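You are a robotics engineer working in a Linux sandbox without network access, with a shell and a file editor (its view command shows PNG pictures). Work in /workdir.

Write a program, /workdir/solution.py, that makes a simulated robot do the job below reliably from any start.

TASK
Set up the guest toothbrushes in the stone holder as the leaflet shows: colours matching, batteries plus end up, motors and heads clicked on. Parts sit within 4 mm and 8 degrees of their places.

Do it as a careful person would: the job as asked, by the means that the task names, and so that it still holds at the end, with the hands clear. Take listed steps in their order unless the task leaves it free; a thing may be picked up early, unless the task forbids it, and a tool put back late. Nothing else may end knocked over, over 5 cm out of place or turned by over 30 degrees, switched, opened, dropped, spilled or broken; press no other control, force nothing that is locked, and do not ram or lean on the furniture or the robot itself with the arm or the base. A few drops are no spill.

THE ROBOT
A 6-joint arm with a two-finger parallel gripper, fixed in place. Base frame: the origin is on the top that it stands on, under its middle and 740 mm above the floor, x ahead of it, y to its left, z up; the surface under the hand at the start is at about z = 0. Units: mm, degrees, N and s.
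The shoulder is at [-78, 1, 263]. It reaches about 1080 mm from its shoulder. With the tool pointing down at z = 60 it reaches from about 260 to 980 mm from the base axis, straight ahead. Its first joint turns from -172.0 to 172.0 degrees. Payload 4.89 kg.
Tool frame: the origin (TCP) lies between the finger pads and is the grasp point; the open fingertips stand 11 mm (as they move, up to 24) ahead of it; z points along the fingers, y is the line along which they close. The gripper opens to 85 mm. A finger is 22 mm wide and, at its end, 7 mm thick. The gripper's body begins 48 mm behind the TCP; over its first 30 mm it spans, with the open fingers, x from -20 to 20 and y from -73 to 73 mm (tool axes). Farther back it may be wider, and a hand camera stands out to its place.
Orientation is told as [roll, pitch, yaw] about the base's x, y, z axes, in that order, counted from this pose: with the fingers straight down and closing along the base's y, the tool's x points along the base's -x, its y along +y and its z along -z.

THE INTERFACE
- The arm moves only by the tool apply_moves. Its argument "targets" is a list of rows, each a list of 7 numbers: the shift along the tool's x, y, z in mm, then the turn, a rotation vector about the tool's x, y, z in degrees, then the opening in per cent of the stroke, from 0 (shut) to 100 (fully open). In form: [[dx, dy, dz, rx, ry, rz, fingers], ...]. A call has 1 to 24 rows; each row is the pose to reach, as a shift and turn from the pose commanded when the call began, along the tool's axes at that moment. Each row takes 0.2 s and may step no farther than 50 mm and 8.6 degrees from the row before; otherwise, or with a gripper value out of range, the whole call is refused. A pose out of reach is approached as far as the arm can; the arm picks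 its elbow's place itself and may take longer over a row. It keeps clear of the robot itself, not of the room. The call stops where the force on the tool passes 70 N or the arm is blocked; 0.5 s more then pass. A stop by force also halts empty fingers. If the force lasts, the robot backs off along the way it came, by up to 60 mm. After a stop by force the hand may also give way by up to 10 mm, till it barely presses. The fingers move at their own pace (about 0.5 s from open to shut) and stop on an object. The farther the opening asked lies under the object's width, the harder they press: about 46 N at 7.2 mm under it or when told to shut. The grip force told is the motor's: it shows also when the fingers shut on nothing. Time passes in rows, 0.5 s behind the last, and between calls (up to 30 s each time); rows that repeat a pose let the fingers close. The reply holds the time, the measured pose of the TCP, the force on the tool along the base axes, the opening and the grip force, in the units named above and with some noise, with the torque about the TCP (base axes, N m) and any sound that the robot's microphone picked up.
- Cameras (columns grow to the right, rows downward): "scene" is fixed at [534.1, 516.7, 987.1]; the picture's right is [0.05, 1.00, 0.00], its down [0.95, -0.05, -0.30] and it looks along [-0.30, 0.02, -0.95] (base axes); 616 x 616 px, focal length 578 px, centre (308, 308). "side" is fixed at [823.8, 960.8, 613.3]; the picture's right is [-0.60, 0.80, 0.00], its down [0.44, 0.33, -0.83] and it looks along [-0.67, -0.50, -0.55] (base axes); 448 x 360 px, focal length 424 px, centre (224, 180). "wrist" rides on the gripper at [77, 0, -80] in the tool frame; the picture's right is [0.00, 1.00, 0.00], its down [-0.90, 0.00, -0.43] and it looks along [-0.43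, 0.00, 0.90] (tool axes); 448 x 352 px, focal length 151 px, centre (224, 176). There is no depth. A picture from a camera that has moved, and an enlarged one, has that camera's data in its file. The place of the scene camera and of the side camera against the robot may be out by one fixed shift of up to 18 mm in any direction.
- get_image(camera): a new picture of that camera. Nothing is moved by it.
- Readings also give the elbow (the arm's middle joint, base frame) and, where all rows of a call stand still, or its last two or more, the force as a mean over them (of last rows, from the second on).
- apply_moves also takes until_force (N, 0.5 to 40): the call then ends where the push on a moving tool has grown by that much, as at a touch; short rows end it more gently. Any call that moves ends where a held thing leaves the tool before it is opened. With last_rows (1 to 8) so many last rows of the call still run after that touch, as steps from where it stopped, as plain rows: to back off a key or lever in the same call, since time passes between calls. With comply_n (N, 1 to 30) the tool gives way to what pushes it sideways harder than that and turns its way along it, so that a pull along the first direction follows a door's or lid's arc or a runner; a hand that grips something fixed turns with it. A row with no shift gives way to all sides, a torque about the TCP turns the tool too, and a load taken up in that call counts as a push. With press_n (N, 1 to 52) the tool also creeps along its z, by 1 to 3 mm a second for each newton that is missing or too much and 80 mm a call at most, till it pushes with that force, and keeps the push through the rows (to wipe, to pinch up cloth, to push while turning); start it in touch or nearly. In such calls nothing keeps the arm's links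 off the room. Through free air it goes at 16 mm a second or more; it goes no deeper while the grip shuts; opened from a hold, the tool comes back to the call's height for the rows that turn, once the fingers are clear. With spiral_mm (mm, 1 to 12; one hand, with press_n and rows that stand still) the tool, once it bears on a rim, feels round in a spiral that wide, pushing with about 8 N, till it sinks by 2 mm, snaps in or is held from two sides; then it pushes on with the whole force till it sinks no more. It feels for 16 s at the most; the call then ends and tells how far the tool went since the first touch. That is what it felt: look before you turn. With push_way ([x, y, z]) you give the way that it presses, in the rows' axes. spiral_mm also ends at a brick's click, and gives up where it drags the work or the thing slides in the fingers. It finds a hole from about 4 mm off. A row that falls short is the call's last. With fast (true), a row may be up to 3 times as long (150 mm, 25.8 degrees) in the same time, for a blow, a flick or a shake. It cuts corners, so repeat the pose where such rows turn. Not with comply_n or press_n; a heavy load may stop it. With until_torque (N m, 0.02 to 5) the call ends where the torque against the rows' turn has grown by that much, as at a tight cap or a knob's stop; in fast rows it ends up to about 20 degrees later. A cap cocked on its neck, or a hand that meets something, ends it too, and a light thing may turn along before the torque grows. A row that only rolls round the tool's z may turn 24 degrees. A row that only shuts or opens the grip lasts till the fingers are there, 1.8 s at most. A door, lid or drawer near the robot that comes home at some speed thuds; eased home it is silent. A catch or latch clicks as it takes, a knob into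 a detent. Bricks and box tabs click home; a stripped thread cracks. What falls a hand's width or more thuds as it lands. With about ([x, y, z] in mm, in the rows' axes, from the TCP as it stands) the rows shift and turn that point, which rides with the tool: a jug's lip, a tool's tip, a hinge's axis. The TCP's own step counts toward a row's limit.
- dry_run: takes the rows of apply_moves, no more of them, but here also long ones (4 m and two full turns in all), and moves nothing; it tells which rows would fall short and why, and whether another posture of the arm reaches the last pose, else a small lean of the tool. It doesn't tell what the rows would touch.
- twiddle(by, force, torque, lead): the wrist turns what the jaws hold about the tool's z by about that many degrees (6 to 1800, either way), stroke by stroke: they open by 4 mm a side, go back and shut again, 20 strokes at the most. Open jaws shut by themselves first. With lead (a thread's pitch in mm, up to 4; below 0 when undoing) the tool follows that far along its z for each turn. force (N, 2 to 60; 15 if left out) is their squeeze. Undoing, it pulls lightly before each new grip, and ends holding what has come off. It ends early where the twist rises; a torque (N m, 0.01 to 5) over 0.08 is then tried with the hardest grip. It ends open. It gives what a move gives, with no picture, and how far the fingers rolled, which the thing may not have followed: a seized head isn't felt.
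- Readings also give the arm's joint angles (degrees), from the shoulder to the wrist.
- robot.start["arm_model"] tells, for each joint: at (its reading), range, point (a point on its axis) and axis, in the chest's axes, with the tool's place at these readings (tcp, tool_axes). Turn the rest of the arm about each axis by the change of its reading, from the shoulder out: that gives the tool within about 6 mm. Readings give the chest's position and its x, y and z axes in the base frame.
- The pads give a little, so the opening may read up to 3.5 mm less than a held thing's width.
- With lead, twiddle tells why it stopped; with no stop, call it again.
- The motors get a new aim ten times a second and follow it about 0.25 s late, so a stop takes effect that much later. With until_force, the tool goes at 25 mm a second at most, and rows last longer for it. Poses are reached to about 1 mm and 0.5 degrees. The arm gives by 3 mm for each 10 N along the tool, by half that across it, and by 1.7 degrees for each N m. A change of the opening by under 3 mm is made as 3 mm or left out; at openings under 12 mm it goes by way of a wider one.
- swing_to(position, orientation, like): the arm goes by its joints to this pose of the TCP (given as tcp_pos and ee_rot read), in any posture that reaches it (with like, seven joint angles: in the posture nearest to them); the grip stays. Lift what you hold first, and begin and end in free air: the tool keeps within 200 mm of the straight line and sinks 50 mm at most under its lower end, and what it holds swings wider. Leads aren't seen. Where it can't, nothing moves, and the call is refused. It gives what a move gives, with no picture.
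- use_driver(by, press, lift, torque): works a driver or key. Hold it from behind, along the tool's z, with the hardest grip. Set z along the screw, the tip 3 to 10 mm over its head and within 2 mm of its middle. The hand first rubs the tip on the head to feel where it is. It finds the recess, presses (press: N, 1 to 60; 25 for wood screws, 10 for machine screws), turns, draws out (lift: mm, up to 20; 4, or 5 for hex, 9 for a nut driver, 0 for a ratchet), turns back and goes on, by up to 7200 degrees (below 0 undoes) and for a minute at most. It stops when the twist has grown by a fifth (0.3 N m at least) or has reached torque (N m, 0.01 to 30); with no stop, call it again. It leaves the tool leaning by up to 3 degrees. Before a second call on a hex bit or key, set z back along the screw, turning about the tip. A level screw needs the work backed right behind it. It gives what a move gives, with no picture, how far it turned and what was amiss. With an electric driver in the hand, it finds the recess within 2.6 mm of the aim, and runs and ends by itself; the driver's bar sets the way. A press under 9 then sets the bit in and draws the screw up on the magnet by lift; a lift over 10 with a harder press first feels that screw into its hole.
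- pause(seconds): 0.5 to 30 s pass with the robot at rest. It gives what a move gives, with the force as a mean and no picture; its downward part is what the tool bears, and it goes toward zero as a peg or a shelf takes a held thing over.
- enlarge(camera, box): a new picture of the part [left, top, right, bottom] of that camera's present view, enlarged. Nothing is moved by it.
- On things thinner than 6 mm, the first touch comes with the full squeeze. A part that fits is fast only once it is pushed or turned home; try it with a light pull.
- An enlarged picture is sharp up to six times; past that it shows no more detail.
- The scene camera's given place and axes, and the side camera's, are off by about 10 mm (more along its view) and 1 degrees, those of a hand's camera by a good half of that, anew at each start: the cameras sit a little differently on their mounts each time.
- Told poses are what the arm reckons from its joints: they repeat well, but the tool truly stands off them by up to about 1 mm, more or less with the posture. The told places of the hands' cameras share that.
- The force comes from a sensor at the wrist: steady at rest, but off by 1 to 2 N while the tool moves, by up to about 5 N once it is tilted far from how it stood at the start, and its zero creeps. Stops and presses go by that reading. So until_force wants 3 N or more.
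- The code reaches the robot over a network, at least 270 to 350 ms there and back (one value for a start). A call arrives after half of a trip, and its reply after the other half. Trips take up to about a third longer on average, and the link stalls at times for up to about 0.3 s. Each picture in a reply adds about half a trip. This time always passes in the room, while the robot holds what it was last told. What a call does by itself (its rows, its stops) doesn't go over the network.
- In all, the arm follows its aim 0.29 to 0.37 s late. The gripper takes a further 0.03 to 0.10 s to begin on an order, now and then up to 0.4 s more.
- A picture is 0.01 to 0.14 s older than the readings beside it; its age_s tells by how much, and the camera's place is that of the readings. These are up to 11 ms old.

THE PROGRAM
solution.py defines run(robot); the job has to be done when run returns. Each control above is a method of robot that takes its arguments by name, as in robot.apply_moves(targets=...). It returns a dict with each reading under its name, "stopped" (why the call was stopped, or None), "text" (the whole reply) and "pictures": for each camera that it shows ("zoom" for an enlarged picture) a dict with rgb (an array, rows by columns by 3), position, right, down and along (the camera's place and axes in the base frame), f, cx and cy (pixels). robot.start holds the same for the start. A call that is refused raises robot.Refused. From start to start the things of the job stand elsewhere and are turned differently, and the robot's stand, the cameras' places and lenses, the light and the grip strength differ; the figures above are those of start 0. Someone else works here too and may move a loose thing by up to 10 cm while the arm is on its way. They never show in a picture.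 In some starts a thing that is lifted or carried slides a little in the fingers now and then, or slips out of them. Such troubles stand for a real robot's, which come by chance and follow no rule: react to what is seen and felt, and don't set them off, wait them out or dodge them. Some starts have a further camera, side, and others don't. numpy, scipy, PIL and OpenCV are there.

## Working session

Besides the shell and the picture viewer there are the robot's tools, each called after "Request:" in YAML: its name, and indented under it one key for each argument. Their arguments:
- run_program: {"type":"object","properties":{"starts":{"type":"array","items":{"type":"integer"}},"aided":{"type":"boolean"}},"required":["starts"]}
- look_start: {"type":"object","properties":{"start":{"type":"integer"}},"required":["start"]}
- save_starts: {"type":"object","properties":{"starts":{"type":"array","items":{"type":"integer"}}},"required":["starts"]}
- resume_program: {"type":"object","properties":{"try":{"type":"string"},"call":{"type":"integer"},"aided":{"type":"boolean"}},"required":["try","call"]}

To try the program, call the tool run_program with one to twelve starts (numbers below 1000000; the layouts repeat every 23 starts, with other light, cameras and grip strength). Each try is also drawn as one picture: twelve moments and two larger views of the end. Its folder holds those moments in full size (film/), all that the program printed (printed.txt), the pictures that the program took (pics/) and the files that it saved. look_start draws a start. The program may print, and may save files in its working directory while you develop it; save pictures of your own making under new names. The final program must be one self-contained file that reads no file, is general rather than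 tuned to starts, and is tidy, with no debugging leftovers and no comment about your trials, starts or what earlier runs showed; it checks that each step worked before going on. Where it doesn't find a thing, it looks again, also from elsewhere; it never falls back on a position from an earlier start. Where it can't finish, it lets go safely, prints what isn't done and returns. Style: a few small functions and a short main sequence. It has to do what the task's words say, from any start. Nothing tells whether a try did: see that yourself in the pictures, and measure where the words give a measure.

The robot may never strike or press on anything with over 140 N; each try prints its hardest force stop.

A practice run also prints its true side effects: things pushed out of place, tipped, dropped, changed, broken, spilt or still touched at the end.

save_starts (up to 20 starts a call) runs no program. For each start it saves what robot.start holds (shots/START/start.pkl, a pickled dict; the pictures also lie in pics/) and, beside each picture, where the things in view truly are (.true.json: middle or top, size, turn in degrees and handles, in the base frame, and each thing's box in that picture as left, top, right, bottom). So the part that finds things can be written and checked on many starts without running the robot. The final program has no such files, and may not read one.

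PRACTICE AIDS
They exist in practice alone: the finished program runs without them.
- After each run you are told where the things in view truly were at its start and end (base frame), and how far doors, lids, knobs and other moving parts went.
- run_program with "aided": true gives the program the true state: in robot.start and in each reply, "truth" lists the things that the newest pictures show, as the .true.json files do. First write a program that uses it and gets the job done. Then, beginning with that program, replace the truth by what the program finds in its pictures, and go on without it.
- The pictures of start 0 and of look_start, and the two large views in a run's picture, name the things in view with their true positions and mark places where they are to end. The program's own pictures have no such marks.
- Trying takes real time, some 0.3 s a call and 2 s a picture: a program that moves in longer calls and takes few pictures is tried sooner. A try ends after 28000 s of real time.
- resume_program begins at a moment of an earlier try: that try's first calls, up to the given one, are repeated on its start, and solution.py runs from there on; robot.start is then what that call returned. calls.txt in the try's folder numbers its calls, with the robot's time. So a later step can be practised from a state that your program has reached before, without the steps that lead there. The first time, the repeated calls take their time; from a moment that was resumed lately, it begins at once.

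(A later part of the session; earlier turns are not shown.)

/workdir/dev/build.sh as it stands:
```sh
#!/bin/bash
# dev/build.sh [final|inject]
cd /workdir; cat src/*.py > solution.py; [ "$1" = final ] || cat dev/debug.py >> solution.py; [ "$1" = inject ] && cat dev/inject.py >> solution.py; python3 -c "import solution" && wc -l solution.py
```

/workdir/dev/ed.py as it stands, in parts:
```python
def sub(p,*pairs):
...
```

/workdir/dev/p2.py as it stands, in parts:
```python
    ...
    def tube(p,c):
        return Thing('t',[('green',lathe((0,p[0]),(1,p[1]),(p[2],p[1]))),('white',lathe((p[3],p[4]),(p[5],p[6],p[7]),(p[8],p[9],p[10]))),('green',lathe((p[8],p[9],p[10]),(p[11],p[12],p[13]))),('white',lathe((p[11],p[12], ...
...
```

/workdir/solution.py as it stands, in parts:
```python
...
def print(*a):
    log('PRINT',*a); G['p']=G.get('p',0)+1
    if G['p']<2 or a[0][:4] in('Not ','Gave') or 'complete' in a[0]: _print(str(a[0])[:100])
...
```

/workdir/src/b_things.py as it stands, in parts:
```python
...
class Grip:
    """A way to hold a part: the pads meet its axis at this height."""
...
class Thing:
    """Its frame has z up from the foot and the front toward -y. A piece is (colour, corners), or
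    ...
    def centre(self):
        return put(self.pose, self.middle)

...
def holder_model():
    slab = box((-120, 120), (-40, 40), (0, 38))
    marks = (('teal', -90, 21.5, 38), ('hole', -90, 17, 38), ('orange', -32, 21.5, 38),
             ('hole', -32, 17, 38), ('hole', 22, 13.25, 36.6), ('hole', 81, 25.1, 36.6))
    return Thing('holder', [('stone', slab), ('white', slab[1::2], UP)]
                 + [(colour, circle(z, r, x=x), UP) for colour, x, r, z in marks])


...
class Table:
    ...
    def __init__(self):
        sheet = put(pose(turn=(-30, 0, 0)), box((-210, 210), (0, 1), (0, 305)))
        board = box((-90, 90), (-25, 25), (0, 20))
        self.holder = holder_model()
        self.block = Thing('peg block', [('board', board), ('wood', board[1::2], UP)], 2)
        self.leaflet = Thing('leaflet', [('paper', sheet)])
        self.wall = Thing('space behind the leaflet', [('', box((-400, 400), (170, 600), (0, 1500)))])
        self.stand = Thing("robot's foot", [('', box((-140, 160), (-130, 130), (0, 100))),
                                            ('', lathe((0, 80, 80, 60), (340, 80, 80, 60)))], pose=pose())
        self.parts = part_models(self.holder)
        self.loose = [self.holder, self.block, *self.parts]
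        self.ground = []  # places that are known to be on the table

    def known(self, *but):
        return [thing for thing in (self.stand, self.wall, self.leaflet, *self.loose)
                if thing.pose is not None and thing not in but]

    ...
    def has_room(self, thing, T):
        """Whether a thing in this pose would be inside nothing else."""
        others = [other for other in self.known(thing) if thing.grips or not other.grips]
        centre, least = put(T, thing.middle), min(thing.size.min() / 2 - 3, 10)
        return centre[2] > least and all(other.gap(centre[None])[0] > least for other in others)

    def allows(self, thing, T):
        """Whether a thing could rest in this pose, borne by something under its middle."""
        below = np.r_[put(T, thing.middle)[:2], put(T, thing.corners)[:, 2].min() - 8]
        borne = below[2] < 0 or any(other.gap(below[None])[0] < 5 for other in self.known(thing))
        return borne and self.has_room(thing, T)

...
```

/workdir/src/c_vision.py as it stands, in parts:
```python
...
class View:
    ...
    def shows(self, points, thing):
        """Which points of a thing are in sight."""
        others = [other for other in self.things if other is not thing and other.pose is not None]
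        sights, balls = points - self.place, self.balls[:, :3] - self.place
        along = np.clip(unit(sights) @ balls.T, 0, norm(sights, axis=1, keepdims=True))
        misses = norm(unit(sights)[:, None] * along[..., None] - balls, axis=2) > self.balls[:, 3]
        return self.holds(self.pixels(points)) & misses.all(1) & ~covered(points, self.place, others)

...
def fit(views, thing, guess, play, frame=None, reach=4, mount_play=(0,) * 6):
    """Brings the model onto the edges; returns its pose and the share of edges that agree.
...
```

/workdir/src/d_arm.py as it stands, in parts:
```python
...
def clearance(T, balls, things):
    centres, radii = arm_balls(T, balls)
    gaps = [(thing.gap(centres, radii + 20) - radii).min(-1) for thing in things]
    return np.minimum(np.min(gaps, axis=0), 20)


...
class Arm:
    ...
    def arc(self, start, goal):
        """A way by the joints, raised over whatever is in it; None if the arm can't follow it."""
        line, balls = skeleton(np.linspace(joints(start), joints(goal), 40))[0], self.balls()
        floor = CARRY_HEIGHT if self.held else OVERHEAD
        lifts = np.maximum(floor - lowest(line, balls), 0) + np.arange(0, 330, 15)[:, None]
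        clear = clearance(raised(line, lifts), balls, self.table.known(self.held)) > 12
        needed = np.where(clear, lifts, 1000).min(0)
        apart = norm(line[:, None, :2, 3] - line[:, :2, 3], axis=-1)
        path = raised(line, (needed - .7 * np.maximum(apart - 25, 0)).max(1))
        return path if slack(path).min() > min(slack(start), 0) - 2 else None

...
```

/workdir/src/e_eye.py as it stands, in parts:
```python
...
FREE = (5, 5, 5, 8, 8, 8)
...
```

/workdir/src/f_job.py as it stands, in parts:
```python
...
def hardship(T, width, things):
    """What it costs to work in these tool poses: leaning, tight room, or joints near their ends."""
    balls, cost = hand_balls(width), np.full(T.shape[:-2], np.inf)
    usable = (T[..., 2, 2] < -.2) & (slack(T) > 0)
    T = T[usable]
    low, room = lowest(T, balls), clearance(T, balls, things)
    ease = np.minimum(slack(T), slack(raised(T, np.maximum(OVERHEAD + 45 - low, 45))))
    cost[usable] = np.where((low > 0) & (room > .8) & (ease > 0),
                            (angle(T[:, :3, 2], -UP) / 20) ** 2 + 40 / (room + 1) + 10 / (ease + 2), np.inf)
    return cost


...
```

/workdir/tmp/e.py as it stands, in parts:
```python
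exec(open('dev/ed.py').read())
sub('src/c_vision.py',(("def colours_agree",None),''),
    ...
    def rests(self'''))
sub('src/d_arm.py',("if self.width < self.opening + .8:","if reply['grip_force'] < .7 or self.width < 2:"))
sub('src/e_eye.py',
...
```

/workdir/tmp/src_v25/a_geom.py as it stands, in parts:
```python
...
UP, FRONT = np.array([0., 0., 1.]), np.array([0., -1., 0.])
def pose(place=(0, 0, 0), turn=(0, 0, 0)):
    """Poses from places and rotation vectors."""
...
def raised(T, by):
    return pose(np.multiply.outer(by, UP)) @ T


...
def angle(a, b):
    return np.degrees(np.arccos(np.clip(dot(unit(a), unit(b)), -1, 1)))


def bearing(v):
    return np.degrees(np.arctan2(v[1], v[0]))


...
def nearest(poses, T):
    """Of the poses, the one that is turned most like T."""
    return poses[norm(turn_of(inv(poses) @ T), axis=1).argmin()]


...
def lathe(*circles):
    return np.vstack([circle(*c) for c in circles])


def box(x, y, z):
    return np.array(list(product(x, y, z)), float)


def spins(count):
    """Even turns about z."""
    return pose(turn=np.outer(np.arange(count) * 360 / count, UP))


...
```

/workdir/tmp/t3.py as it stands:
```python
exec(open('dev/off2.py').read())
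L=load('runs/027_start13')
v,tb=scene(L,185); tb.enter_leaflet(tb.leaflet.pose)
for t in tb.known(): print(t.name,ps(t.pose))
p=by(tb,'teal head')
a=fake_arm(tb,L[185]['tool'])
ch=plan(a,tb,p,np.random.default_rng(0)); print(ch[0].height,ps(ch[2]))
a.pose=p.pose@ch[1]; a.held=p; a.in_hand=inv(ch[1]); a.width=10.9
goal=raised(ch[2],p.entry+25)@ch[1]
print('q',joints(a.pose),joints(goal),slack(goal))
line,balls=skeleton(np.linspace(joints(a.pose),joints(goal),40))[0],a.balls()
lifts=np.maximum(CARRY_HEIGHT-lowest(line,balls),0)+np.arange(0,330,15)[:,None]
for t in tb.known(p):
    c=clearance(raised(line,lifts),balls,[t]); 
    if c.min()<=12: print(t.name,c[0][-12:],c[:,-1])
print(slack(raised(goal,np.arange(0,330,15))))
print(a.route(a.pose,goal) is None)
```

View /workdir/tmp/a.png

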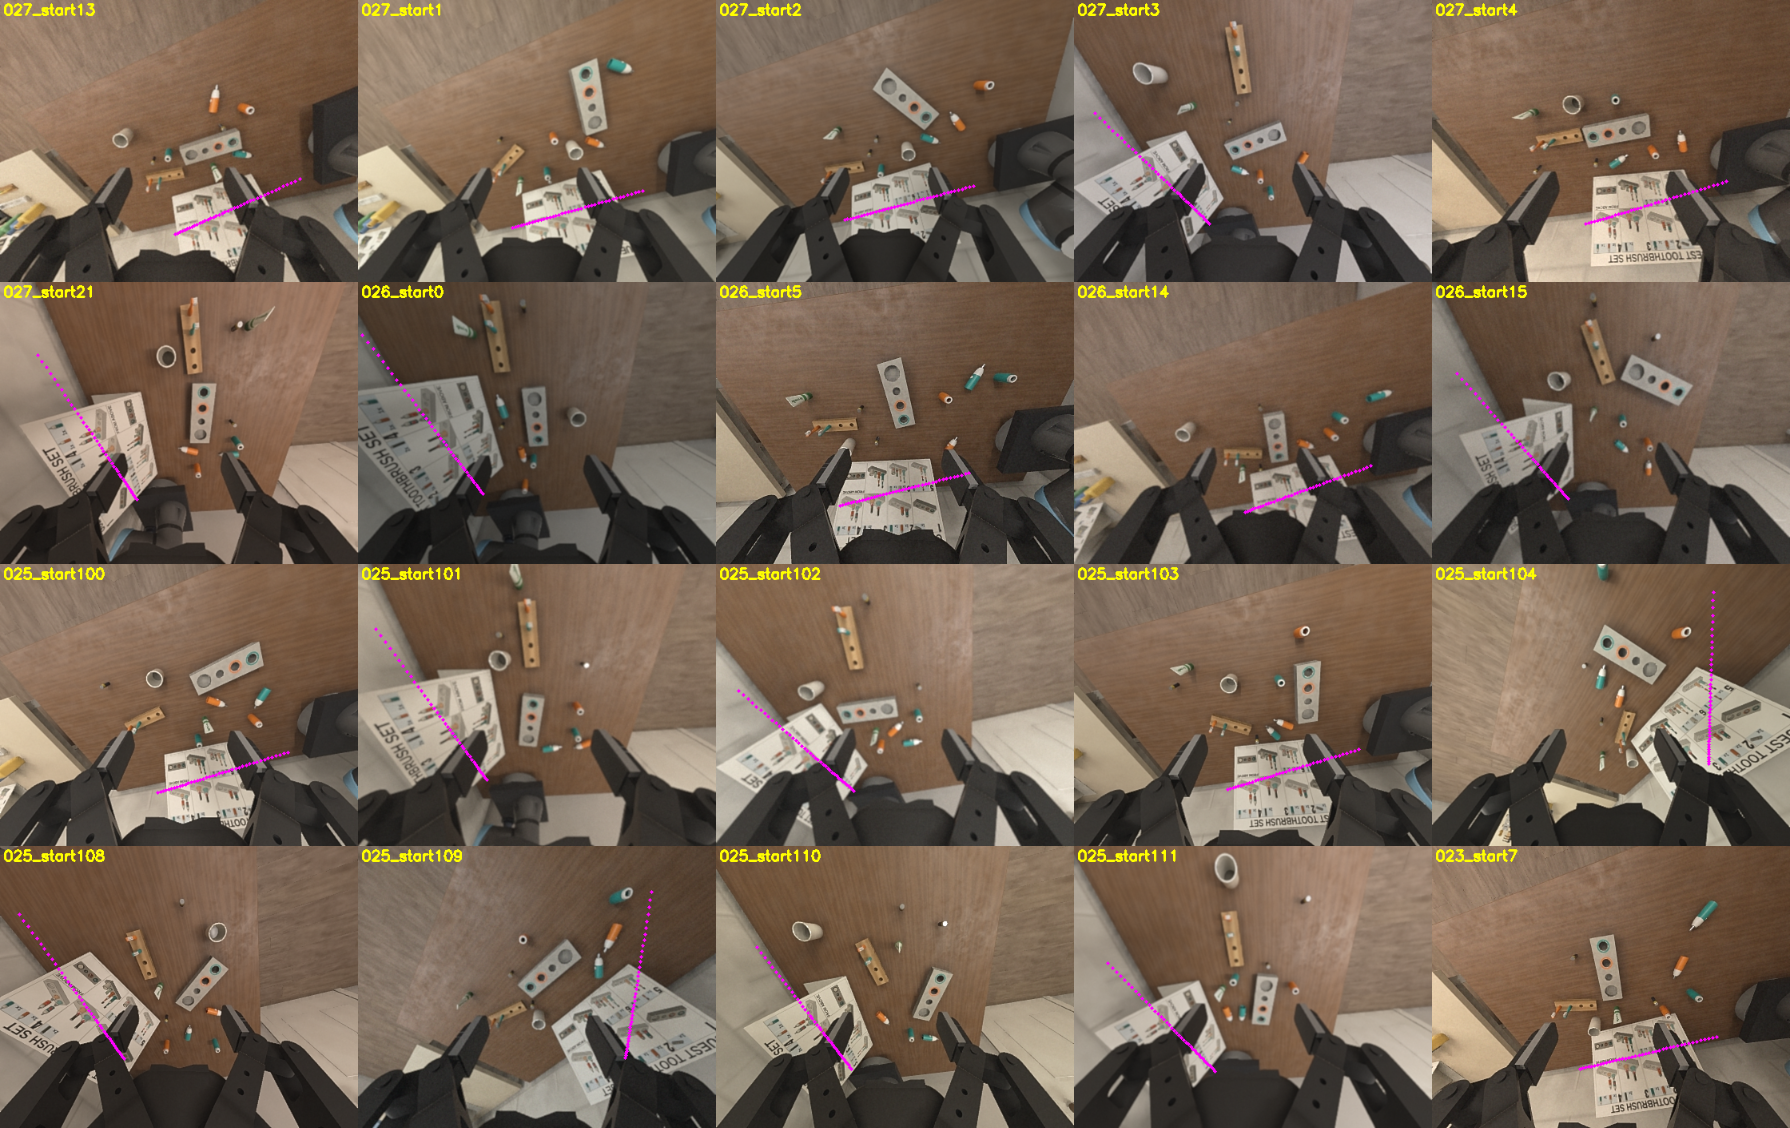

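```bash
cd /workdir && python3 - <<'E'
exec(open('dev/ed.py').read())
sub('src/d_arm.py',("""        clear = clearance(raised(line, lifts), balls, self.table.known(self.held)) > 12
""","""        lifted, table = raised(line, lifts), self.table
        clear = clearance(lifted, balls, table.known(self.held, table.wall)) > 12
        clear &= clearance(lifted, balls, table.known(*table.loose)) > 0
"""))
E
python3 tmp/t3.py | tail -2; grep -h PRINT runs/02[5-7]*/log.txt | sed 's/^[0-9|]* //; s/The [a-z ]*: //' | sort | uniq -c | sort -rn; tail -qn1 runs/025*/log.txt
```

```text
[ 3.67  2.55  1.56  0.69 -0.06 -0.7  -1.23 -1.66 -1.99 -2.22 -2.37 -2.43 -2.42 -2.32 -2.14 -1.89 -1.57 -1.18 -0.71 -0.17  0.44  1.12]
False
     26 PRINT it is no longer where it was.
     22 PRINT The set is complete.
     10 PRINT it slipped out of the fingers.
      6 PRINT there is no clear way.
      4 PRINT the teal handle is no longer where it was.
      4 PRINT the holder is no longer where it was.
      2 PRINT the orange motor is no longer where it was.
      2 PRINT the orange handle is no longer where it was.
      1 PRINT there is no room to grip or push it.
778|215 cpu 138 wall 1104
646|172 cpu 124 wall 949
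670|174 cpu 120 wall 938
620|152 cpu 114 wall 905
711|194 cpu 124 wall 1039
694|176 cpu 123 wall 982
723|185 cpu 123 wall 974
774|190 cpu 146 wall 1075
745|187 cpu 128 wall 1081
758|192 cpu 131 wall 1033
682|181 cpu 120 wall 957
713|191 cpu 125 wall 985
```

```bash
cd /workdir && grep -B14 -A14 "no room to grip or push" runs/02[5-7]*/log.txt | cut -c1-190
```

```text
runs/025_start106/log.txt-207|73  track battery for the orange handle (-1.5 617.9 0.0 | tilt 0.0 yaw -0.3) q0.86 
runs/025_start106/log.txt-209|74  track battery for the orange handle (-1.2 618.3 0.0 | tilt 0.0 yaw -0.3) q0.87 
runs/025_start106/log.txt-217|74  took 13.7 35.3 [ 0.5 -0.3 58.3] [ -0.1   0.4 -57.3]
runs/025_start106/log.txt-222|76  track orange handle (112.4 508.5 7.6 | tilt 0.2 yaw -21.3) q0.72 
runs/025_start106/log.txt-223|77  held shift 0.5 [ 0.3 -0.7 58.5] [ -0.2   0.4 -57.3] 13.7 [59, 52, 32] 59 
runs/025_start106/log.txt-230|77  stop stopped in row 15: touch po None [112.2, 509.1, 100.1] [0.1, -0.7, 0.5] 13.7
runs/025_start106/log.txt-230|77  let go (112.4 508.9 41.6 | tilt 0.0 yaw -20.1) [0.1, -0.7, 0.5]
runs/025_start106/log.txt-239|79 inspect battery for the orange handle True (111.6 508.2 37.9 | tilt 1.2 yaw -24.0) q0.78 
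runs/025_start106/log.txt-247|81 inspect teal motor True (214.6 119.0 14.0 | tilt 91.1 yaw -87.2) q0.80 
runs/025_start106/log.txt-248|81  SHORT dry_run row 1 (row 1: the arm would meet the robot's body; short by 13.0 mm and 0.0 degrees; another posture of the ar
runs/025_start106/log.txt-249|81  SHORT dry_run row 1, 2 (row 1: the arm would meet the robot's body; short by 51.0 mm and 0.0 degrees; another posture of the
runs/025_start106/log.txt-250|81  SHORT dry_run row 1, 2, 3 (row 1: the arm would meet the robot's body; short by 52.0 mm and 0.0 degrees; another posture of 
runs/025_start106/log.txt-251|81  SHORT dry_run row 1, 2 (row 1: the arm would meet the robot's body; short by 13.0 mm and 0.0 degrees; another posture of the
runs/025_start106/log.txt-251|81 PLAN none teal motor
runs/025_start106/log.txt:251|81 PRINT The teal motor: there is no room to grip or push it.
runs/025_start106/log.txt-252|81  SHORT apply_moves row 2 (row 2: the arm would meet the robot's body; short by 22.0 mm and 0.0 degrees)
runs/025_start106/log.txt-258|83 inspect teal motor True (215.4 118.8 14.6 | tilt 90.9 yaw -87.1) q0.86 
runs/025_start106/log.txt-259|83 PLAN teal motor h 85 lean 135 room 16.8 14.1 goal (232.4 596.7 14.1 | tilt 90.0 yaw 106.0)
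runs/025_start106/log.txt-263|84  track teal motor (215.4 118.8 14.6 | tilt 90.9 yaw -87.1) q0.00 
runs/025_start106/log.txt-263|84 PRINT The teal motor: it is no longer where it was.
runs/025_start106/log.txt-271|86 inspect teal motor True (215.3 119.0 14.1 | tilt 90.9 yaw -87.3) q0.79 
runs/025_start106/log.txt-272|86 PLAN teal motor h 85 lean 135 room 12.8 17.9 goal (220.8 595.0 14.1 | tilt 90.0 yaw 91.0)
runs/025_start106/log.txt-277|87  track teal motor (215.3 119.0 14.1 | tilt 90.9 yaw -87.3) q0.00 
runs/025_start106/log.txt-277|87 PRINT The teal motor: it is no longer where it was.
runs/025_start106/log.txt-284|89 inspect teal motor True (215.4 118.9 14.6 | tilt 91.0 yaw -87.2) q0.91 
runs/025_start106/log.txt-285|89 PLAN teal motor h 20 lean 120 room 14.4 12.6 goal (209.1 596.3 14.1 | tilt 90.0 yaw 76.0)
runs/025_start106/log.txt-288|90  track teal motor (215.0 118.7 14.6 | tilt 91.0 yaw -87.0) q0.91 
runs/025_start106/log.txt-290|91  track teal motor (214.7 118.5 14.6 | tilt 91.0 yaw -87.0) q0.91 
runs/025_start106/log.txt-298|91  took 28.1 34.7 [22.1  0.1 12.2] [-49.7  -0.2  28.5]
```

```bash
cd /workdir && dev/build.sh final && (python3 -m pyflakes solution.py 2>&1 | head); awk 'length>110{c++} length>100{d++} END{print c+0,d+0}' solution.py; awk 'length>104{print FILENAME": "FNR": "length": "$0}' src/*.py; grep -n -i -E "truth|open\(|pickle|debug|start [0-9]|trial|\btry\b|TODO" solution.py; python3 - <<'E'
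import re,collections,ast
s=open('/workdir/solution.py').read()
names=collections.Counter(re.findall(r'[A-Za-z_]\w*',s))
t=ast.parse(s)
defs=set()
for n in ast.walk(t):
    if isinstance(n,(ast.FunctionDef,ast.ClassDef)): defs.add(n.name)
    if isinstance(n,ast.Name) and isinstance(n.ctx,ast.Store): defs.add(n.id)
    if isinstance(n,ast.Attribute) and isinstance(n.ctx,ast.Store): defs.add(n.attr)
    if isinstance(n,ast.arg): defs.add(n.arg)
print([d for d in defs if names[d]==1])
for f in ast.walk(t):
    if isinstance(f,ast.FunctionDef):
        st={n.id for n in ast.walk(f) if isinstance(n,ast.Name) and isinstance(n.ctx,ast.Store)}|{a.arg for a in f.args.args}
        ld={n.id for n in ast.walk(f) if isinstance(n,ast.Name) and isinstance(n.ctx,ast.Load)}
        if st-ld-{'_','self'}: print(f.name,st-ld)
print(sorted([(f.end_lineno-f.lineno+1,f.name) for f in ast.walk(t) if isinstance(f,ast.FunctionDef)])[-6:])
E
```

```text
1435 solution.py
python3.13: No module named pyflakes
1 37
src/b_things.py: 93: 109:     grips = Grip(45, 28, beside_button), Grip(20, 28, least_lean=40), Grip(85, 6, least_lean=80, seats=False)
src/b_things.py: 122: 114:     ], 0, holder, (81, 0, 22), 16, (Grip(62, 54, squeeze=4), Grip(15, 49, least_lean=90, squeeze=4, seats=False)))
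src/b_things.py: 138: 106:                                             ('', lathe((0, 80, 80, 60), (340, 80, 80, 60)))], pose=pose())
src/b_things.py: 159: 105:         self.wall.pose = nearest(pose(self.leaflet.centre * (1, 1, 0), UP * bearing(self.leaflet.centre))
src/e_eye.py: 79: 109:                 trial = fit(views, part, pose(centre + shift, turn) @ pose(-centre) @ best[0], FREE, reach=8)
src/e_eye.py: 90: 105:             if (score < .25 or len(tried) == 2 or any(norm(centre - c) < thing.size.max() for c in tried)
src/e_eye.py: 184: 108:         """The best fit near a pose: also shifted aside or along the first view, or part way in its seat."""
src/f_job.py: 33: 108:                             (angle(T[:, :3, 2], -UP) / 20) ** 2 + 40 / (room + 1) + 10 / (ease + 2), np.inf)
src/f_job.py: 142: 105:     """Lowers the held part, also that far to each side if it meets the rim; tells whether it went in."""
src/f_job.py: 262: 106:     """Gets the hand empty and clear; a part that can't be taken to a free spot is lowered where it is."""
820:        try:
912:                trial = fit(views, part, pose(centre + shift, turn) @ pose(-centre) @ best[0], FREE, reach=8)
913:                if trial[1] > best[1] and self.table.has_room(part, trial[0]):
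914:                    best = trial
1378:        try:
1406:        try:
1425:    try:
['__post_init__']
[(20, 'take'), (21, 'plan_shove'), (23, 'get_bearings'), (25, 'brush_models'), (25, 'fit'), (26, 'advance')]
```

```bash
cd /workdir && python3 - <<'E'
exec(open('dev/ed.py').read())
sub('src/b_things.py',
("""    grips = Grip(45, 28, beside_button), Grip(20, 28, least_lean=40), Grip(85, 6, least_lean=80, seats=False)
""","""    grips = (Grip(45, 28, beside_button), Grip(20, 28, least_lean=40),
             Grip(85, 6, least_lean=80, seats=False))
"""),
("""    ], 0, holder, (81, 0, 22), 16, (Grip(62, 54, squeeze=4), Grip(15, 49, least_lean=90, squeeze=4, seats=False)))
""","""    ], 0, holder, (81, 0, 22), 16, (Grip(62, 54, squeeze=4),
                                    Grip(15, 49, least_lean=90, squeeze=4, seats=False)))
"""),
("""        self.stand = Thing("robot's foot", [('', box((-140, 160), (-130, 130), (0, 100))),
                                            ('', lathe((0, 80, 80, 60), (340, 80, 80, 60)))], pose=pose())
""","""        self.stand = Thing("robot's foot", [('', plinth), ('', column)], pose=pose())
"""),
("""        self.holder = holder_model()
""","""        plinth = box((-140, 160), (-130, 130), (0, 100))
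        column = lathe((0, 80, 80, 60), (340, 80, 80, 60))
        self.holder = holder_model()
"""),
("""        self.wall.pose = nearest(pose(self.leaflet.centre * (1, 1, 0), UP * bearing(self.leaflet.centre))
                                 @ spins(2), T)
""","""        place = self.leaflet.centre * (1, 1, 0)
        self.wall.pose = nearest(pose(place, UP * bearing(place)) @ spins(2), T)
"""))
sub('src/e_eye.py',
("""                trial = fit(views, part, pose(centre + shift, turn) @ pose(-centre) @ best[0], FREE, reach=8)
                if trial[1] > best[1] and self.table.has_room(part, trial[0]):
                    best = trial
""","""                guess = pose(centre + shift, turn) @ pose(-centre) @ best[0]
                other = fit(views, part, guess, FREE, reach=8)
                if other[1] > best[1] and self.table.has_room(part, other[0]):
                    best = other
"""),
("""            if (score < .25 or len(tried) == 2 or any(norm(centre - c) < thing.size.max() for c in tried)
                    or not self.table.allows(thing, guess) or not view.shows(centre[None], thing)[0]):
""","""            repeated = any(norm(centre - other) < thing.size.max() for other in tried)
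            if (score < .25 or len(tried) == 2 or repeated or not self.table.allows(thing, guess)
                    or not view.shows(centre[None], thing)[0]):
"""),
('''"""The best fit near a pose: also shifted aside or along the first view, or part way in its seat."""''','''"""The best fit near a pose: also shifted aside or in depth, or part way in its seat."""'''))
sub('src/f_job.py',
("""    cost[usable] = np.where((low > 0) & (room > .8) & (ease > 0),
                            (angle(T[:, :3, 2], -UP) / 20) ** 2 + 40 / (room + 1) + 10 / (ease + 2), np.inf)
""","""    lean = angle(T[:, :3, 2], -UP)
    cost[usable] = np.where((low > 0) & (room > .8) & (ease > 0),
                            (lean / 20) ** 2 + 40 / (room + 1) + 10 / (ease + 2), np.inf)
"""),
('''"""Lowers the held part, also that far to each side if it meets the rim; tells whether it went in."""''','''"""Lowers the held part, also a little to each side if it meets the rim; tells if it went in."""'''),
('''"""Gets the hand empty and clear; a part that can't be taken to a free spot is lowered where it is."""''','''"""Gets the hand empty and clear; a part that can't go to a free spot is lowered where it is."""'''))
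E
dev/build.sh final; python3 tmp/t3.py | tail -1; awk 'length>100{print FILENAME": "FNR": "length}' src/*.py | wc -l; rm -rf tmp/src_v28; cp -r src tmp/src_v28
```

```text
1441 solution.py
False
26
```

Request:
run_program:
  starts: [113,114,115,116,117,118,119,120,122,128,129,130]

```text
start 113: the program ran to its end; ended at 1052 s after 668 calls; force stops 0; side effects: none; picture: runs/028_start113/film.png
truly, at the start (base frame, mm): stone holder middle [264.0, 452.0, 19.0], turned -99.0 degrees; brush handle middle [402.0, 308.0, 34.0], turned -154.0 degrees; battery middle [389.0, 711.0, 25.0], turned -59.0 degrees; brush handle middle [220.0, 177.0, 34.0], turned -90.0 degrees; battery middle [385.0, 399.0, 25.0], turned 166.0 degrees; travel toothpaste middle [435.0, 711.0, 49.0], turned -131.0 degrees; rinsing cup middle [176.0, 666.0, 38.0], turned -5.0 degrees; brush motor middle [371.0, 231.0, 14.0], turned 175.0 degrees; brush head middle [261.0, 719.0, 58.0], turned 89.0 degrees; brush motor middle [189.0, 286.0, 14.0], turned 155.0 degrees; brush head middle [262.0, 765.0, 58.0], turned 89.0 degrees; leaflet middle [-64.0, 373.0, 133.0], turned 85.0 degrees; peg block middle [259.0, 696.0, 16.0], turned 89.0 degrees
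truly, at the end (base frame, mm): stone holder middle [264.0, 452.0, 19.0], turned -99.0 degrees; brush handle middle [279.0, 542.0, 42.0], turned -160.0 degrees; battery middle [279.0, 542.0, 63.0], turned -95.0 degrees; brush handle middle [270.0, 484.0, 42.0], turned -6.0 degrees; battery middle [270.0, 485.0, 63.0], turned 175.0 degrees; travel toothpaste middle [261.0, 430.0, 71.0], turned -100.0 degrees; rinsing cup middle [251.0, 372.0, 60.0], turned -23.0 degrees; brush motor middle [279.0, 542.0, 111.0], turned -98.0 degrees; brush head middle [277.0, 542.0, 178.0], turned -99.0 degrees; brush motor middle [270.0, 484.0, 111.0], turned -100.0 degrees; brush head middle [267.0, 485.0, 178.0], turned -99.0 degrees; peg block middle [259.0, 696.0, 16.0], turned 89.0 degrees; leaflet middle [-64.0, 373.0, 133.0], turned 85.0 degrees
The set is complete.

start 114: the program ran to its end; ended at 1054 s after 671 calls; force stops 0; side effects: none; picture: runs/028_start114/film.png
truly, at the start (base frame, mm): stone holder middle [196.0, 387.0, 19.0], turned -112.0 degrees; brush handle middle [81.0, 531.0, 34.0], turned -55.0 degrees; battery middle [208.0, 636.0, 25.0], turned 131.0 degrees; brush handle middle [336.0, 385.0, 34.0], turned 83.0 degrees; battery middle [329.0, 605.0, 25.0], turned 86.0 degrees; travel toothpaste middle [26.0, 748.0, 49.0], turned -90.0 degrees; rinsing cup middle [106.0, 845.0, 38.0], turned 174.0 degrees; brush motor middle [166.0, 185.0, 14.0], turned 67.0 degrees; brush head middle [95.0, 702.0, 58.0], turned 97.0 degrees; brush motor middle [344.0, 242.0, 14.0], turned -18.0 degrees; brush head middle [90.0, 747.0, 58.0], turned 97.0 degrees; peg block middle [96.0, 679.0, 16.0], turned 97.0 degrees; leaflet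 middle [-106.0, 521.0, 133.0], turned 90.0 degrees
truly, at the end (base frame, mm): stone holder middle [196.0, 387.0, 19.0], turned -112.0 degrees; brush handle middle [229.0, 471.0, 42.0], turned -84.0 degrees; battery middle [229.0, 470.0, 63.0], turned 105.0 degrees; brush handle middle [208.0, 417.0, 42.0], turned 91.0 degrees; battery middle [208.0, 418.0, 63.0], turned 51.0 degrees; travel toothpaste middle [188.0, 367.0, 71.0], turned -112.0 degrees; rinsing cup middle [166.0, 312.0, 60.0], turned 60.0 degrees; brush motor middle [229.0, 471.0, 111.0], turned -112.0 degrees; brush head middle [227.0, 471.0, 178.0], turned -112.0 degrees; brush motor middle [208.0, 417.0, 111.0], turned -111.0 degrees; brush head middle [206.0, 418.0, 178.0], turned -112.0 degrees; peg block middle [96.0, 679.0, 16.0], turned 97.0 degrees; leaflet middle [-106.0, 521.0, 133.0], turned 90.0 degrees
The set is complete.

start 115: the program ran to its end; ended at 1148 s after 691 calls; force stops 0; side effects: none; picture: runs/028_start115/film.png
truly, at the start (base frame, mm): stone holder middle [216.0, 516.0, 19.0], turned 83.0 degrees; brush handle middle [162.0, 319.0, 34.0], turned -5.0 degrees; battery middle [75.0, 515.0, 25.0], turned 2.0 degrees; brush handle middle [84.0, 162.0, 34.0], turned -30.0 degrees; battery middle [249.0, 854.0, 25.0], turned 68.0 degrees; travel toothpaste middle [76.0, 830.0, 49.0], turned 73.0 degrees; rinsing cup middle [365.0, 505.0, 38.0], turned -90.0 degrees; brush motor middle [94.0, 591.0, 14.0], turned 92.0 degrees; brush head middle [154.0, 818.0, 58.0], turned 82.0 degrees; brush motor middle [115.0, 339.0, 14.0], turned -91.0 degrees; brush head middle [161.0, 864.0, 58.0], turned 82.0 degrees; leaflet middle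 [-73.0, 513.0, 133.0], turned 84.0 degrees; peg block middle [149.0, 796.0, 16.0], turned 82.0 degrees
truly, at the end (base frame, mm): stone holder middle [216.0, 516.0, 19.0], turned 83.0 degrees; brush handle middle [206.0, 427.0, 42.0], turned 0.0 degrees; battery middle [206.0, 428.0, 63.0], turned -30.0 degrees; brush handle middle [213.0, 484.0, 42.0], turned 18.0 degrees; battery middle [213.0, 484.0, 63.0], turned -15.0 degrees; travel toothpaste middle [219.0, 538.0, 71.0], turned -96.0 degrees; rinsing cup middle [226.0, 596.0, 60.0], turned -81.0 degrees; brush motor middle [206.0, 427.0, 111.0], turned 84.0 degrees; brush head middle [209.0, 427.0, 178.0], turned 83.0 degrees; brush motor middle [213.0, 484.0, 111.0], turned 84.0 degrees; brush head middle [215.0, 484.0, 178.0], turned 83.0 degrees; leaflet middle [-73.0, 513.0, 133.0], turned 84.0 degrees; peg block middle [149.0, 796.0, 16.0], turned 82.0 degrees
The set is complete.

start 116: the program ran to its end; ended at 1031 s after 655 calls; force stops 0; side effects: none; picture: runs/028_start116/film.png
truly, at the start (base frame, mm): stone holder middle [391.0, 374.0, 19.0], turned -179.0 degrees; brush handle middle [144.0, 616.0, 34.0], turned 15.0 degrees; battery middle [368.0, 744.0, 25.0], turned -101.0 degrees; brush handle middle [303.0, 536.0, 34.0], turned -96.0 degrees; battery middle [101.0, 618.0, 25.0], turned -40.0 degrees; travel toothpaste middle [133.0, 757.0, 49.0], turned -68.0 degrees; rinsing cup middle [229.0, 475.0, 38.0], turned -22.0 degrees; brush motor middle [457.0, 252.0, 14.0], turned -126.0 degrees; brush head middle [252.0, 785.0, 58.0], turned 118.0 degrees; brush motor middle [206.0, 372.0, 14.0], turned -132.0 degrees; brush head middle [231.0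, 825.0, 58.0], turned 118.0 degrees; peg block middle [261.0, 763.0, 16.0], turned 118.0 degrees
truly, at the end (base frame, mm): stone holder middle [391.0, 374.0, 19.0], turned -179.0 degrees; brush handle middle [481.0, 375.0, 42.0], turned -66.0 degrees; battery middle [481.0, 376.0, 63.0], turned -173.0 degrees; brush handle middle [423.0, 375.0, 42.0], turned -127.0 degrees; battery middle [423.0, 375.0, 63.0], turned -113.0 degrees; travel toothpaste middle [369.0, 374.0, 71.0], turned -180.0 degrees; rinsing cup middle [310.0, 373.0, 60.0], turned -51.0 degrees; brush motor middle [481.0, 375.0, 111.0], turned 179.0 degrees; brush head middle [481.0, 377.0, 178.0], turned -179.0 degrees; brush motor middle [423.0, 375.0, 111.0], turned 179.0 degrees; brush head middle [423.0, 377.0, 178.0], turned -179.0 degrees
The set is complete.

start 117: the program ran to its end; ended at 1049 s after 680 calls; force stops 0; side effects: none; picture: runs/028_start117/film.png
truly, at the start (base frame, mm): stone holder middle [359.0, 417.0, 19.0], turned 35.0 degrees; brush handle middle [99.0, 610.0, 34.0], turned 137.0 degrees; battery middle [199.0, 628.0, 25.0], turned -132.0 degrees; brush handle middle [335.0, 157.0, 34.0], turned -47.0 degrees; battery middle [254.0, 575.0, 25.0], turned 100.0 degrees; travel toothpaste middle [332.0, 716.0, 49.0], turned 69.0 degrees; rinsing cup middle [170.0, 466.0, 38.0], turned -62.0 degrees; brush motor middle [175.0, 356.0, 14.0], turned -128.0 degrees; brush head middle [151.0, 801.0, 58.0], turned 82.0 degrees; brush motor middle [229.0, 247.0, 14.0], turned 26.0 degrees; brush head middle [157.0, 846.0, 58.0], turned 82.0 degrees; leaflet middle [-59.0, 586.0, 133.0], turned 93.0 degrees; peg block middle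 [145.0, 778.0, 16.0], turned 82.0 degrees
truly, at the end (base frame, mm): stone holder middle [359.0, 417.0, 19.0], turned 35.0 degrees; brush handle middle [286.0, 365.0, 42.0], turned 100.0 degrees; battery middle [286.0, 365.0, 63.0], turned 175.0 degrees; brush handle middle [333.0, 399.0, 42.0], turned -42.0 degrees; battery middle [333.0, 399.0, 63.0], turned 79.0 degrees; travel toothpaste middle [376.0, 429.0, 71.0], turned 35.0 degrees; rinsing cup middle [425.0, 463.0, 60.0], turned -59.0 degrees; brush motor middle [286.0, 365.0, 111.0], turned 35.0 degrees; brush head middle [287.0, 363.0, 178.0], turned 35.0 degrees; brush motor middle [333.0, 399.0, 111.0], turned 36.0 degrees; brush head middle [334.0, 397.0, 178.0], turned 35.0 degrees
The set is complete.

start 118: the program ran to its end; ended at 1072 s after 649 calls; force stops 0; side effects: none; picture: runs/028_start118/film.png
truly, at the start (base frame, mm): stone holder middle [253.0, 516.0, 19.0], turned 10.0 degrees; brush handle middle [266.0, 218.0, 34.0], turned 5.0 degrees; battery middle [177.0, 619.0, 25.0], turned 69.0 degrees; brush handle middle [236.0, 335.0, 34.0], turned 131.0 degrees; battery middle [227.0, 678.0, 25.0], turned 148.0 degrees; travel toothpaste middle [56.0, 706.0, 49.0], turned -141.0 degrees; rinsing cup middle [-9.0, 824.0, 38.0], turned -65.0 degrees; brush motor middle [151.0, 371.0, 14.0], turned -39.0 degrees; brush head middle [270.0, 816.0, 58.0], turned 85.0 degrees; brush motor middle [436.0, 364.0, 14.0], turned -121.0 degrees; brush head middle [274.0, 862.0, 58.0], turned 85.0 degrees; leaflet middle [-106.0, 404.0, 133.0], turned 92.0 degrees
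truly, at the end (base frame, mm): stone holder middle [253.0, 516.0, 19.0], turned 10.0 degrees; brush handle middle [165.0, 501.0, 42.0], turned 60.0 degrees; battery middle [223.0, 510.0, 63.0], turned 46.0 degrees; brush handle middle [223.0, 510.0, 42.0], turned 142.0 degrees; battery middle [165.0, 501.0, 63.0], turned 150.0 degrees; travel toothpaste middle [274.0, 519.0, 71.0], turned -169.0 degrees; rinsing cup middle [333.0, 530.0, 60.0], turned -102.0 degrees; brush motor middle [165.0, 501.0, 111.0], turned 8.0 degrees; brush head middle [165.0, 499.0, 178.0], turned 9.0 degrees; brush motor middle [223.0, 510.0, 111.0], turned 9.0 degrees; brush head middle [223.0, 508.0, 178.0], turned 10.0 degrees; peg block middle [266.0, 793.0, 16.0], turned 85.0 degrees
The set is complete.

start 119: the program ran to its end; ended at 1039 s after 671 calls; force stops 0; side effects: none; picture: runs/028_start119/film.png
truly, at the start (base frame, mm): stone holder middle [224.0, 479.0, 19.0], turned -92.0 degrees; brush handle middle [337.0, 457.0, 34.0], turned 71.0 degrees; battery middle [135.0, 858.0, 25.0], turned 4.0 degrees; brush handle middle [106.0, 357.0, 34.0], turned 71.0 degrees; battery middle [108.0, 597.0, 25.0], turned 177.0 degrees; travel toothpaste middle [365.0, 755.0, 49.0], turned -112.0 degrees; rinsing cup middle [358.0, 589.0, 38.0], turned 72.0 degrees; brush motor middle [85.0, 499.0, 14.0], turned -65.0 degrees; brush head middle [250.0, 727.0, 58.0], turned 86.0 degrees; brush motor middle [116.0, 237.0, 14.0], turned 7.0 degrees; brush head middle [253.0, 773.0, 58.0], turned 86.0 degrees; peg block middle [246.0, 704.0, 16.0], turned 86.0 degrees; leaflet middle [-109.0, 446.0, 133.0], turned 82.0 degrees
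truly, at the end (base frame, mm): stone holder middle [224.0, 479.0, 19.0], turned -92.0 degrees; brush handle middle [228.0, 569.0, 42.0], turned 84.0 degrees; battery middle [225.0, 512.0, 63.0], turned -80.0 degrees; brush handle middle [225.0, 511.0, 42.0], turned 59.0 degrees; battery middle [227.0, 569.0, 63.0], turned 163.0 degrees; travel toothpaste middle [223.0, 458.0, 71.0], turned -92.0 degrees; rinsing cup middle [220.0, 399.0, 60.0], turned 95.0 degrees; brush motor middle [228.0, 569.0, 111.0], turned -92.0 degrees; brush head middle [225.0, 570.0, 178.0], turned -93.0 degrees; brush motor middle [225.0, 511.0, 111.0], turned -93.0 degrees; brush head middle [223.0, 511.0, 178.0], turned -93.0 degrees; peg block middle [246.0, 705.0, 16.0], turned 86.0 degrees; leaflet middle [-109.0, 446.0, 133.0], turned 82.0 degrees
The set is complete.

start 120: the program ran to its end; ended at 1062 s after 672 calls; force stops 0; side effects: none; picture: runs/028_start120/film.png
truly, at the start (base frame, mm): stone holder middle [234.0, 533.0, 19.0], turned 9.0 degrees; brush handle middle [260.0, 169.0, 34.0], turned -136.0 degrees; battery middle [203.0, 680.0, 25.0], turned -138.0 degrees; brush handle middle [213.0, 364.0, 34.0], turned -23.0 degrees; battery middle [53.0, 642.0, 25.0], turned 42.0 degrees; travel toothpaste middle [269.0, 873.0, 49.0], turned -162.0 degrees; rinsing cup middle [42.0, 770.0, 38.0], turned 72.0 degrees; brush motor middle [271.0, 253.0, 14.0], turned -31.0 degrees; brush head middle [143.0, 827.0, 58.0], turned 87.0 degrees; brush motor middle [-14.0, 313.0, 14.0], turned -31.0 degrees; brush head middle [146.0, 872.0, 58.0], turned 87.0 degrees
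truly, at the end (base frame, mm): stone holder middle [234.0, 533.0, 19.0], turned 9.0 degrees; brush handle middle [145.0, 520.0, 42.0], turned -130.0 degrees; battery middle [203.0, 529.0, 63.0], turned -125.0 degrees; brush handle middle [203.0, 529.0, 42.0], turned -20.0 degrees; battery middle [146.0, 520.0, 63.0], turned 23.0 degrees; travel toothpaste middle [256.0, 537.0, 71.0], turned 9.0 degrees; rinsing cup middle [313.0, 545.0, 60.0], turned 39.0 degrees; brush motor middle [145.0, 520.0, 111.0], turned 8.0 degrees; brush head middle [145.0, 518.0, 179.0], turned 9.0 degrees; brush motor middle [203.0, 529.0, 111.0], turned 8.0 degrees; brush head middle [203.0, 526.0, 178.0], turned 10.0 degrees; peg block middle [140.0, 803.0, 16.0], turned 87.0 degrees; leaflet middle [-180.0, 621.0, 133.0], turned 87.0 degrees
The set is complete.

start 122: the program ran to its end; ended at 1142 s after 718 calls; force stops 0; side effects: none; picture: runs/028_start122/film.png
truly, at the start (base frame, mm): stone holder middle [274.0, 644.0, 19.0], turned 178.0 degrees; brush handle middle [112.0, 322.0, 34.0], turned 6.0 degrees; battery middle [346.0, 752.0, 25.0], turned -1.0 degrees; brush handle middle [48.0, 436.0, 34.0], turned -46.0 degrees; battery middle [108.0, 478.0, 25.0], turned 7.0 degrees; travel toothpaste middle [83.0, 643.0, 49.0], turned 98.0 degrees; rinsing cup middle [32.0, 753.0, 38.0], turned -75.0 degrees; brush motor middle [388.0, 317.0, 14.0], turned 136.0 degrees; brush head middle [147.0, 836.0, 58.0], turned 81.0 degrees; brush motor middle [230.0, 378.0, 14.0], turned 156.0 degrees; brush head middle [154.0, 882.0, 58.0], turned 81.0 degrees
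truly, at the end (base frame, mm): stone holder middle [274.0, 644.0, 19.0], turned 178.0 degrees; brush handle middle [365.0, 642.0, 42.0], turned 67.0 degrees; battery middle [307.0, 644.0, 63.0], turned 2.0 degrees; brush handle middle [307.0, 644.0, 42.0], turned -95.0 degrees; battery middle [365.0, 642.0, 63.0], turned 22.0 degrees; travel toothpaste middle [252.0, 645.0, 71.0], turned -1.0 degrees; rinsing cup middle [194.0, 646.0, 60.0], turned -92.0 degrees; brush motor middle [365.0, 642.0, 111.0], turned 177.0 degrees; brush head middle [365.0, 644.0, 178.0], turned 177.0 degrees; brush motor middle [307.0, 644.0, 111.0], turned 177.0 degrees; brush head middle [307.0, 646.0, 178.0], turned 176.0 degrees; leaflet middle [-114.0, 575.0, 133.0], turned 97.0 degrees; peg block middle [141.0, 814.0, 16.0], turned 81.0 degrees
The battery for the teal handle: it slipped out of the fingers.
The cup: it slipped out of the fingers.
The set is complete.

start 128: the program ran to its end; ended at 1031 s after 663 calls; force stops 0; side effects: none; picture: runs/028_start128/film.png
truly, at the start (base frame, mm): stone holder middle [496.0, -182.0, 19.0], turned -6.0 degrees; brush handle middle [664.0, -233.0, 34.0], turned 10.0 degrees; battery middle [740.0, -231.0, 25.0], turned 51.0 degrees; brush handle middle [331.0, -281.0, 34.0], turned -126.0 degrees; battery middle [424.0, -246.0, 25.0], turned 24.0 degrees; travel toothpaste middle [514.0, -75.0, 49.0], turned -151.0 degrees; rinsing cup middle [777.0, -380.0, 38.0], turned -73.0 degrees; brush motor middle [374.0, -78.0, 14.0], turned 145.0 degrees; brush head middle [764.0, -130.0, 58.0], turned -13.0 degrees; brush motor middle [413.0, -355.0, 14.0], turned -118.0 degrees; brush head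 middle [809.0, -140.0, 58.0], turned -13.0 degrees; leaflet middle [581.0, 139.0, 133.0], turned -4.0 degrees; peg block middle [742.0, -123.0, 16.0], turned -13.0 degrees
truly, at the end (base frame, mm): stone holder middle [496.0, -182.0, 19.0], turned -6.0 degrees; brush handle middle [407.0, -173.0, 42.0], turned 9.0 degrees; battery middle [464.0, -179.0, 63.0], turned 41.0 degrees; brush handle middle [465.0, -180.0, 42.0], turned -117.0 degrees; battery middle [407.0, -173.0, 63.0], turned 20.0 degrees; travel toothpaste middle [518.0, -184.0, 71.0], turned 174.0 degrees; rinsing cup middle [578.0, -191.0, 60.0], turned -65.0 degrees; brush motor middle [407.0, -173.0, 111.0], turned -6.0 degrees; brush head middle [407.0, -176.0, 178.0], turned -5.0 degrees; brush motor middle [465.0, -180.0, 111.0], turned -4.0 degrees; brush head middle [465.0, -182.0, 178.0], turned -5.0 degrees; leaflet middle [581.0, 139.0, 133.0], turned -4.0 degrees; peg block middle [742.0, -123.0, 16.0], turned -13.0 degrees
The set is complete.

start 129: the program ran to its end; ended at 1223 s after 758 calls; force stops 0; side effects: none; picture: runs/028_start129/film.png
truly, at the start (base frame, mm): stone holder middle [144.0, 506.0, 19.0], turned -5.0 degrees; brush handle middle [178.0, 242.0, 34.0], turned -130.0 degrees; battery middle [-2.0, 618.0, 25.0], turned -70.0 degrees; brush handle middle [108.0, 277.0, 34.0], turned -79.0 degrees; battery middle [308.0, 537.0, 25.0], turned 36.0 degrees; travel toothpaste middle [16.0, 707.0, 49.0], turned 110.0 degrees; rinsing cup middle [301.0, 853.0, 38.0], turned -88.0 degrees; brush motor middle [217.0, 74.0, 14.0], turned -87.0 degrees; brush head middle [113.0, 698.0, 58.0], turned 72.0 degrees; brush motor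 middle [64.0, 375.0, 14.0], turned -129.0 degrees; brush head middle [128.0, 741.0, 58.0], turned 72.0 degrees; peg block middle [104.0, 677.0, 16.0], turned 72.0 degrees
truly, at the end (base frame, mm): stone holder middle [144.0, 506.0, 19.0], turned -5.0 degrees; brush handle middle [55.0, 514.0, 42.0], turned -138.0 degrees; battery middle [113.0, 510.0, 63.0], turned -72.0 degrees; brush handle middle [113.0, 509.0, 42.0], turned -100.0 degrees; battery middle [55.0, 515.0, 63.0], turned 51.0 degrees; travel toothpaste middle [167.0, 503.0, 71.0], turned 175.0 degrees; rinsing cup middle [225.0, 498.0, 60.0], turned -42.0 degrees; brush motor middle [55.0, 514.0, 111.0], turned -7.0 degrees; brush head middle [55.0, 512.0, 178.0], turned -6.0 degrees; brush motor middle [113.0, 509.0, 111.0], turned -4.0 degrees; brush head middle [112.0, 507.0, 178.0], turned -5.0 degrees; peg block middle [104.0, 677.0, 16.0], turned 72.0 degrees; leaflet middle [-142.0, 476.0, 133.0], turned 92.0 degrees
The teal motor: it is no longer where it was.
The set is complete.

start 130: the program ran to its end; ended at 1043 s after 688 calls; force stops 0; side effects: none; picture: runs/028_start130/film.png
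truly, at the start (base frame, mm): stone holder middle [331.0, 637.0, 19.0], turned 151.0 degrees; brush handle middle [205.0, 501.0, 34.0], turned -73.0 degrees; battery middle [145.0, 869.0, 25.0], turned -101.0 degrees; brush handle middle [312.0, 376.0, 34.0], turned -176.0 degrees; battery middle [320.0, 768.0, 25.0], turned 99.0 degrees; travel toothpaste middle [93.0, 548.0, 49.0], turned 68.0 degrees; rinsing cup middle [3.0, 676.0, 38.0], turned 154.0 degrees; brush motor middle [199.0, 351.0, 14.0], turned -51.0 degrees; brush head middle [139.0, 760.0, 58.0], turned 104.0 degrees; brush motor middle [326.0, 214.0, 14.0], turned 89.0 degrees; brush head middle [128.0, 805.0, 58.0], turned 104.0 degrees; peg block middle [143.0, 737.0, 16.0], turned 104.0 degrees; leaflet middle [-132.0, 393.0, 133.0], turned 78.0 degrees
truly, at the end (base frame, mm): stone holder middle [331.0, 637.0, 19.0], turned 151.0 degrees; brush handle middle [410.0, 595.0, 42.0], turned -66.0 degrees; battery middle [360.0, 622.0, 63.0], turned -154.0 degrees; brush handle middle [360.0, 623.0, 42.0], turned -170.0 degrees; battery middle [411.0, 594.0, 63.0], turned 70.0 degrees; travel toothpaste middle [311.0, 648.0, 71.0], turned -27.0 degrees; rinsing cup middle [260.0, 676.0, 60.0], turned 159.0 degrees; brush motor middle [410.0, 595.0, 111.0], turned 149.0 degrees; brush head middle [412.0, 597.0, 178.0], turned 151.0 degrees; brush motor middle [360.0, 623.0, 111.0], turned 150.0 degrees; brush head middle [361.0, 625.0, 178.0], turned 151.0 degrees; peg block middle [143.0, 737.0, 16.0], turned 104.0 degrees
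The set is complete.
```

```bash
cd /workdir; cat > tmp/chk28.py <<'E'
import numpy as np
# holder(x,y,yaw); handle1, handle2, tube(x,y,yaw), cup, motor1(yaw), head1(x,y,yaw), motor2, head2
D={113:((264,452,-99),(279,542),(270,484),(261,430,-100),(251,372),(279,542,-98),(277,542,-99),(270,484,-100),(267,485,-99)),
114:((196,387,-112),(229,471),(208,417),(188,367,-112),(166,312),(229,471,-112),(227,471,-112),(208,417,-111),(206,418,-112)),
115:((216,516,83),(206,427),(213,484),(219,538,-96),(226,596),(206,427,84),(209,427,83),(213,484,84),(215,484,83)),
116:((391,374,-179),(481,375),(423,375),(369,374,-180),(310,373),(481,375,179),(481,377,-179),(423,375,179),(423,377,-179)),
117:((359,417,35),(286,365),(333,399),(376,429,35),(425,463),(286,365,35),(287,363,35),(333,399,36),(334,397,35)),
118:((253,516,10),(165,501),(223,510),(274,519,-169),(333,530),(165,501,8),(165,499,9),(223,510,9),(223,508,10)),
119:((224,479,-92),(228,569),(225,511),(223,458,-92),(220,399),(228,569,-92),(225,570,-93),(225,511,-93),(223,511,-93)),
120:((234,533,9),(145,520),(203,529),(256,537,9),(313,545),(145,520,8),(145,518,9),(203,529,8),(203,526,10)),
122:((274,644,178),(365,642),(307,644),(252,645,-1),(194,646),(365,642,177),(365,644,177),(307,644,177),(307,646,176)),
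128:((496,-182,-6),(407,-173),(465,-180),(518,-184,174),(578,-191),(407,-173,-6),(407,-176,-5),(465,-180,-4),(465,-182,-5)),
129:((144,506,-5),(55,514),(113,509),(167,503,175),(225,498),(55,514,-7),(55,512,-6),(113,509,-4),(112,507,-5)),
130:((331,637,151),(410,595),(360,623),(311,648,-27),(260,676),(410,595,149),(412,597,151),(360,623,150),(361,625,151))}
S=[(-90,0),(-32,0),(22,0),(81,0),(-90,0),(-90,-2.4),(-32,0),(-32,-2.4)]
for k,(h,*ps) in D.items():
    a=np.radians(h[2]); R=np.array([[np.cos(a),-np.sin(a)],[np.sin(a),np.cos(a)]])
    e=[np.linalg.norm(np.array(p[:2])-h[:2]-R@s) for p,s in zip(ps,S)]
    y=[abs((p[2]-h[2]+m/2)%m-m/2) for p,m in zip(ps,[0,0,180,0,360,360,360,360]) if m]
    print(k,'max mm %.1f  max deg %.0f'%(max(e),max(y)))
E
python3 tmp/chk28.py; ls runs/028_start122/pics | head -4; ls runs/028_start122/pics | wc -l; python3 - <<'E'
import cv2,numpy as np,glob
ims=[]
for d in sorted(glob.glob('/workdir/runs/028_*')):
    im=cv2.imread(d+'/film.png')[600:,705:1215].copy(); cv2.putText(im,d[-3:],(4,390),0,.8,(0,255,0),2); ims.append(im)
cv2.imwrite('/workdir/tmp/a.png',np.vstack([np.hstack(ims[i:i+4]) for i in range(0,12,4)]))
E
```

```text
113 max mm 1.5  max deg 1
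114 max mm 0.9  max deg 1
115 max mm 1.7  max deg 1
116 max mm 1.0  max deg 2
117 max mm 1.2  max deg 1
118 max mm 1.6  max deg 2
119 max mm 1.5  max deg 1
120 max mm 1.5  max deg 1
122 max mm 1.6  max deg 2
128 max mm 1.6  max deg 2
129 max mm 1.5  max deg 2
130 max mm 1.9  max deg 2
000_scene.json
000_scene.png
000_side.json
000_side.png
378
```

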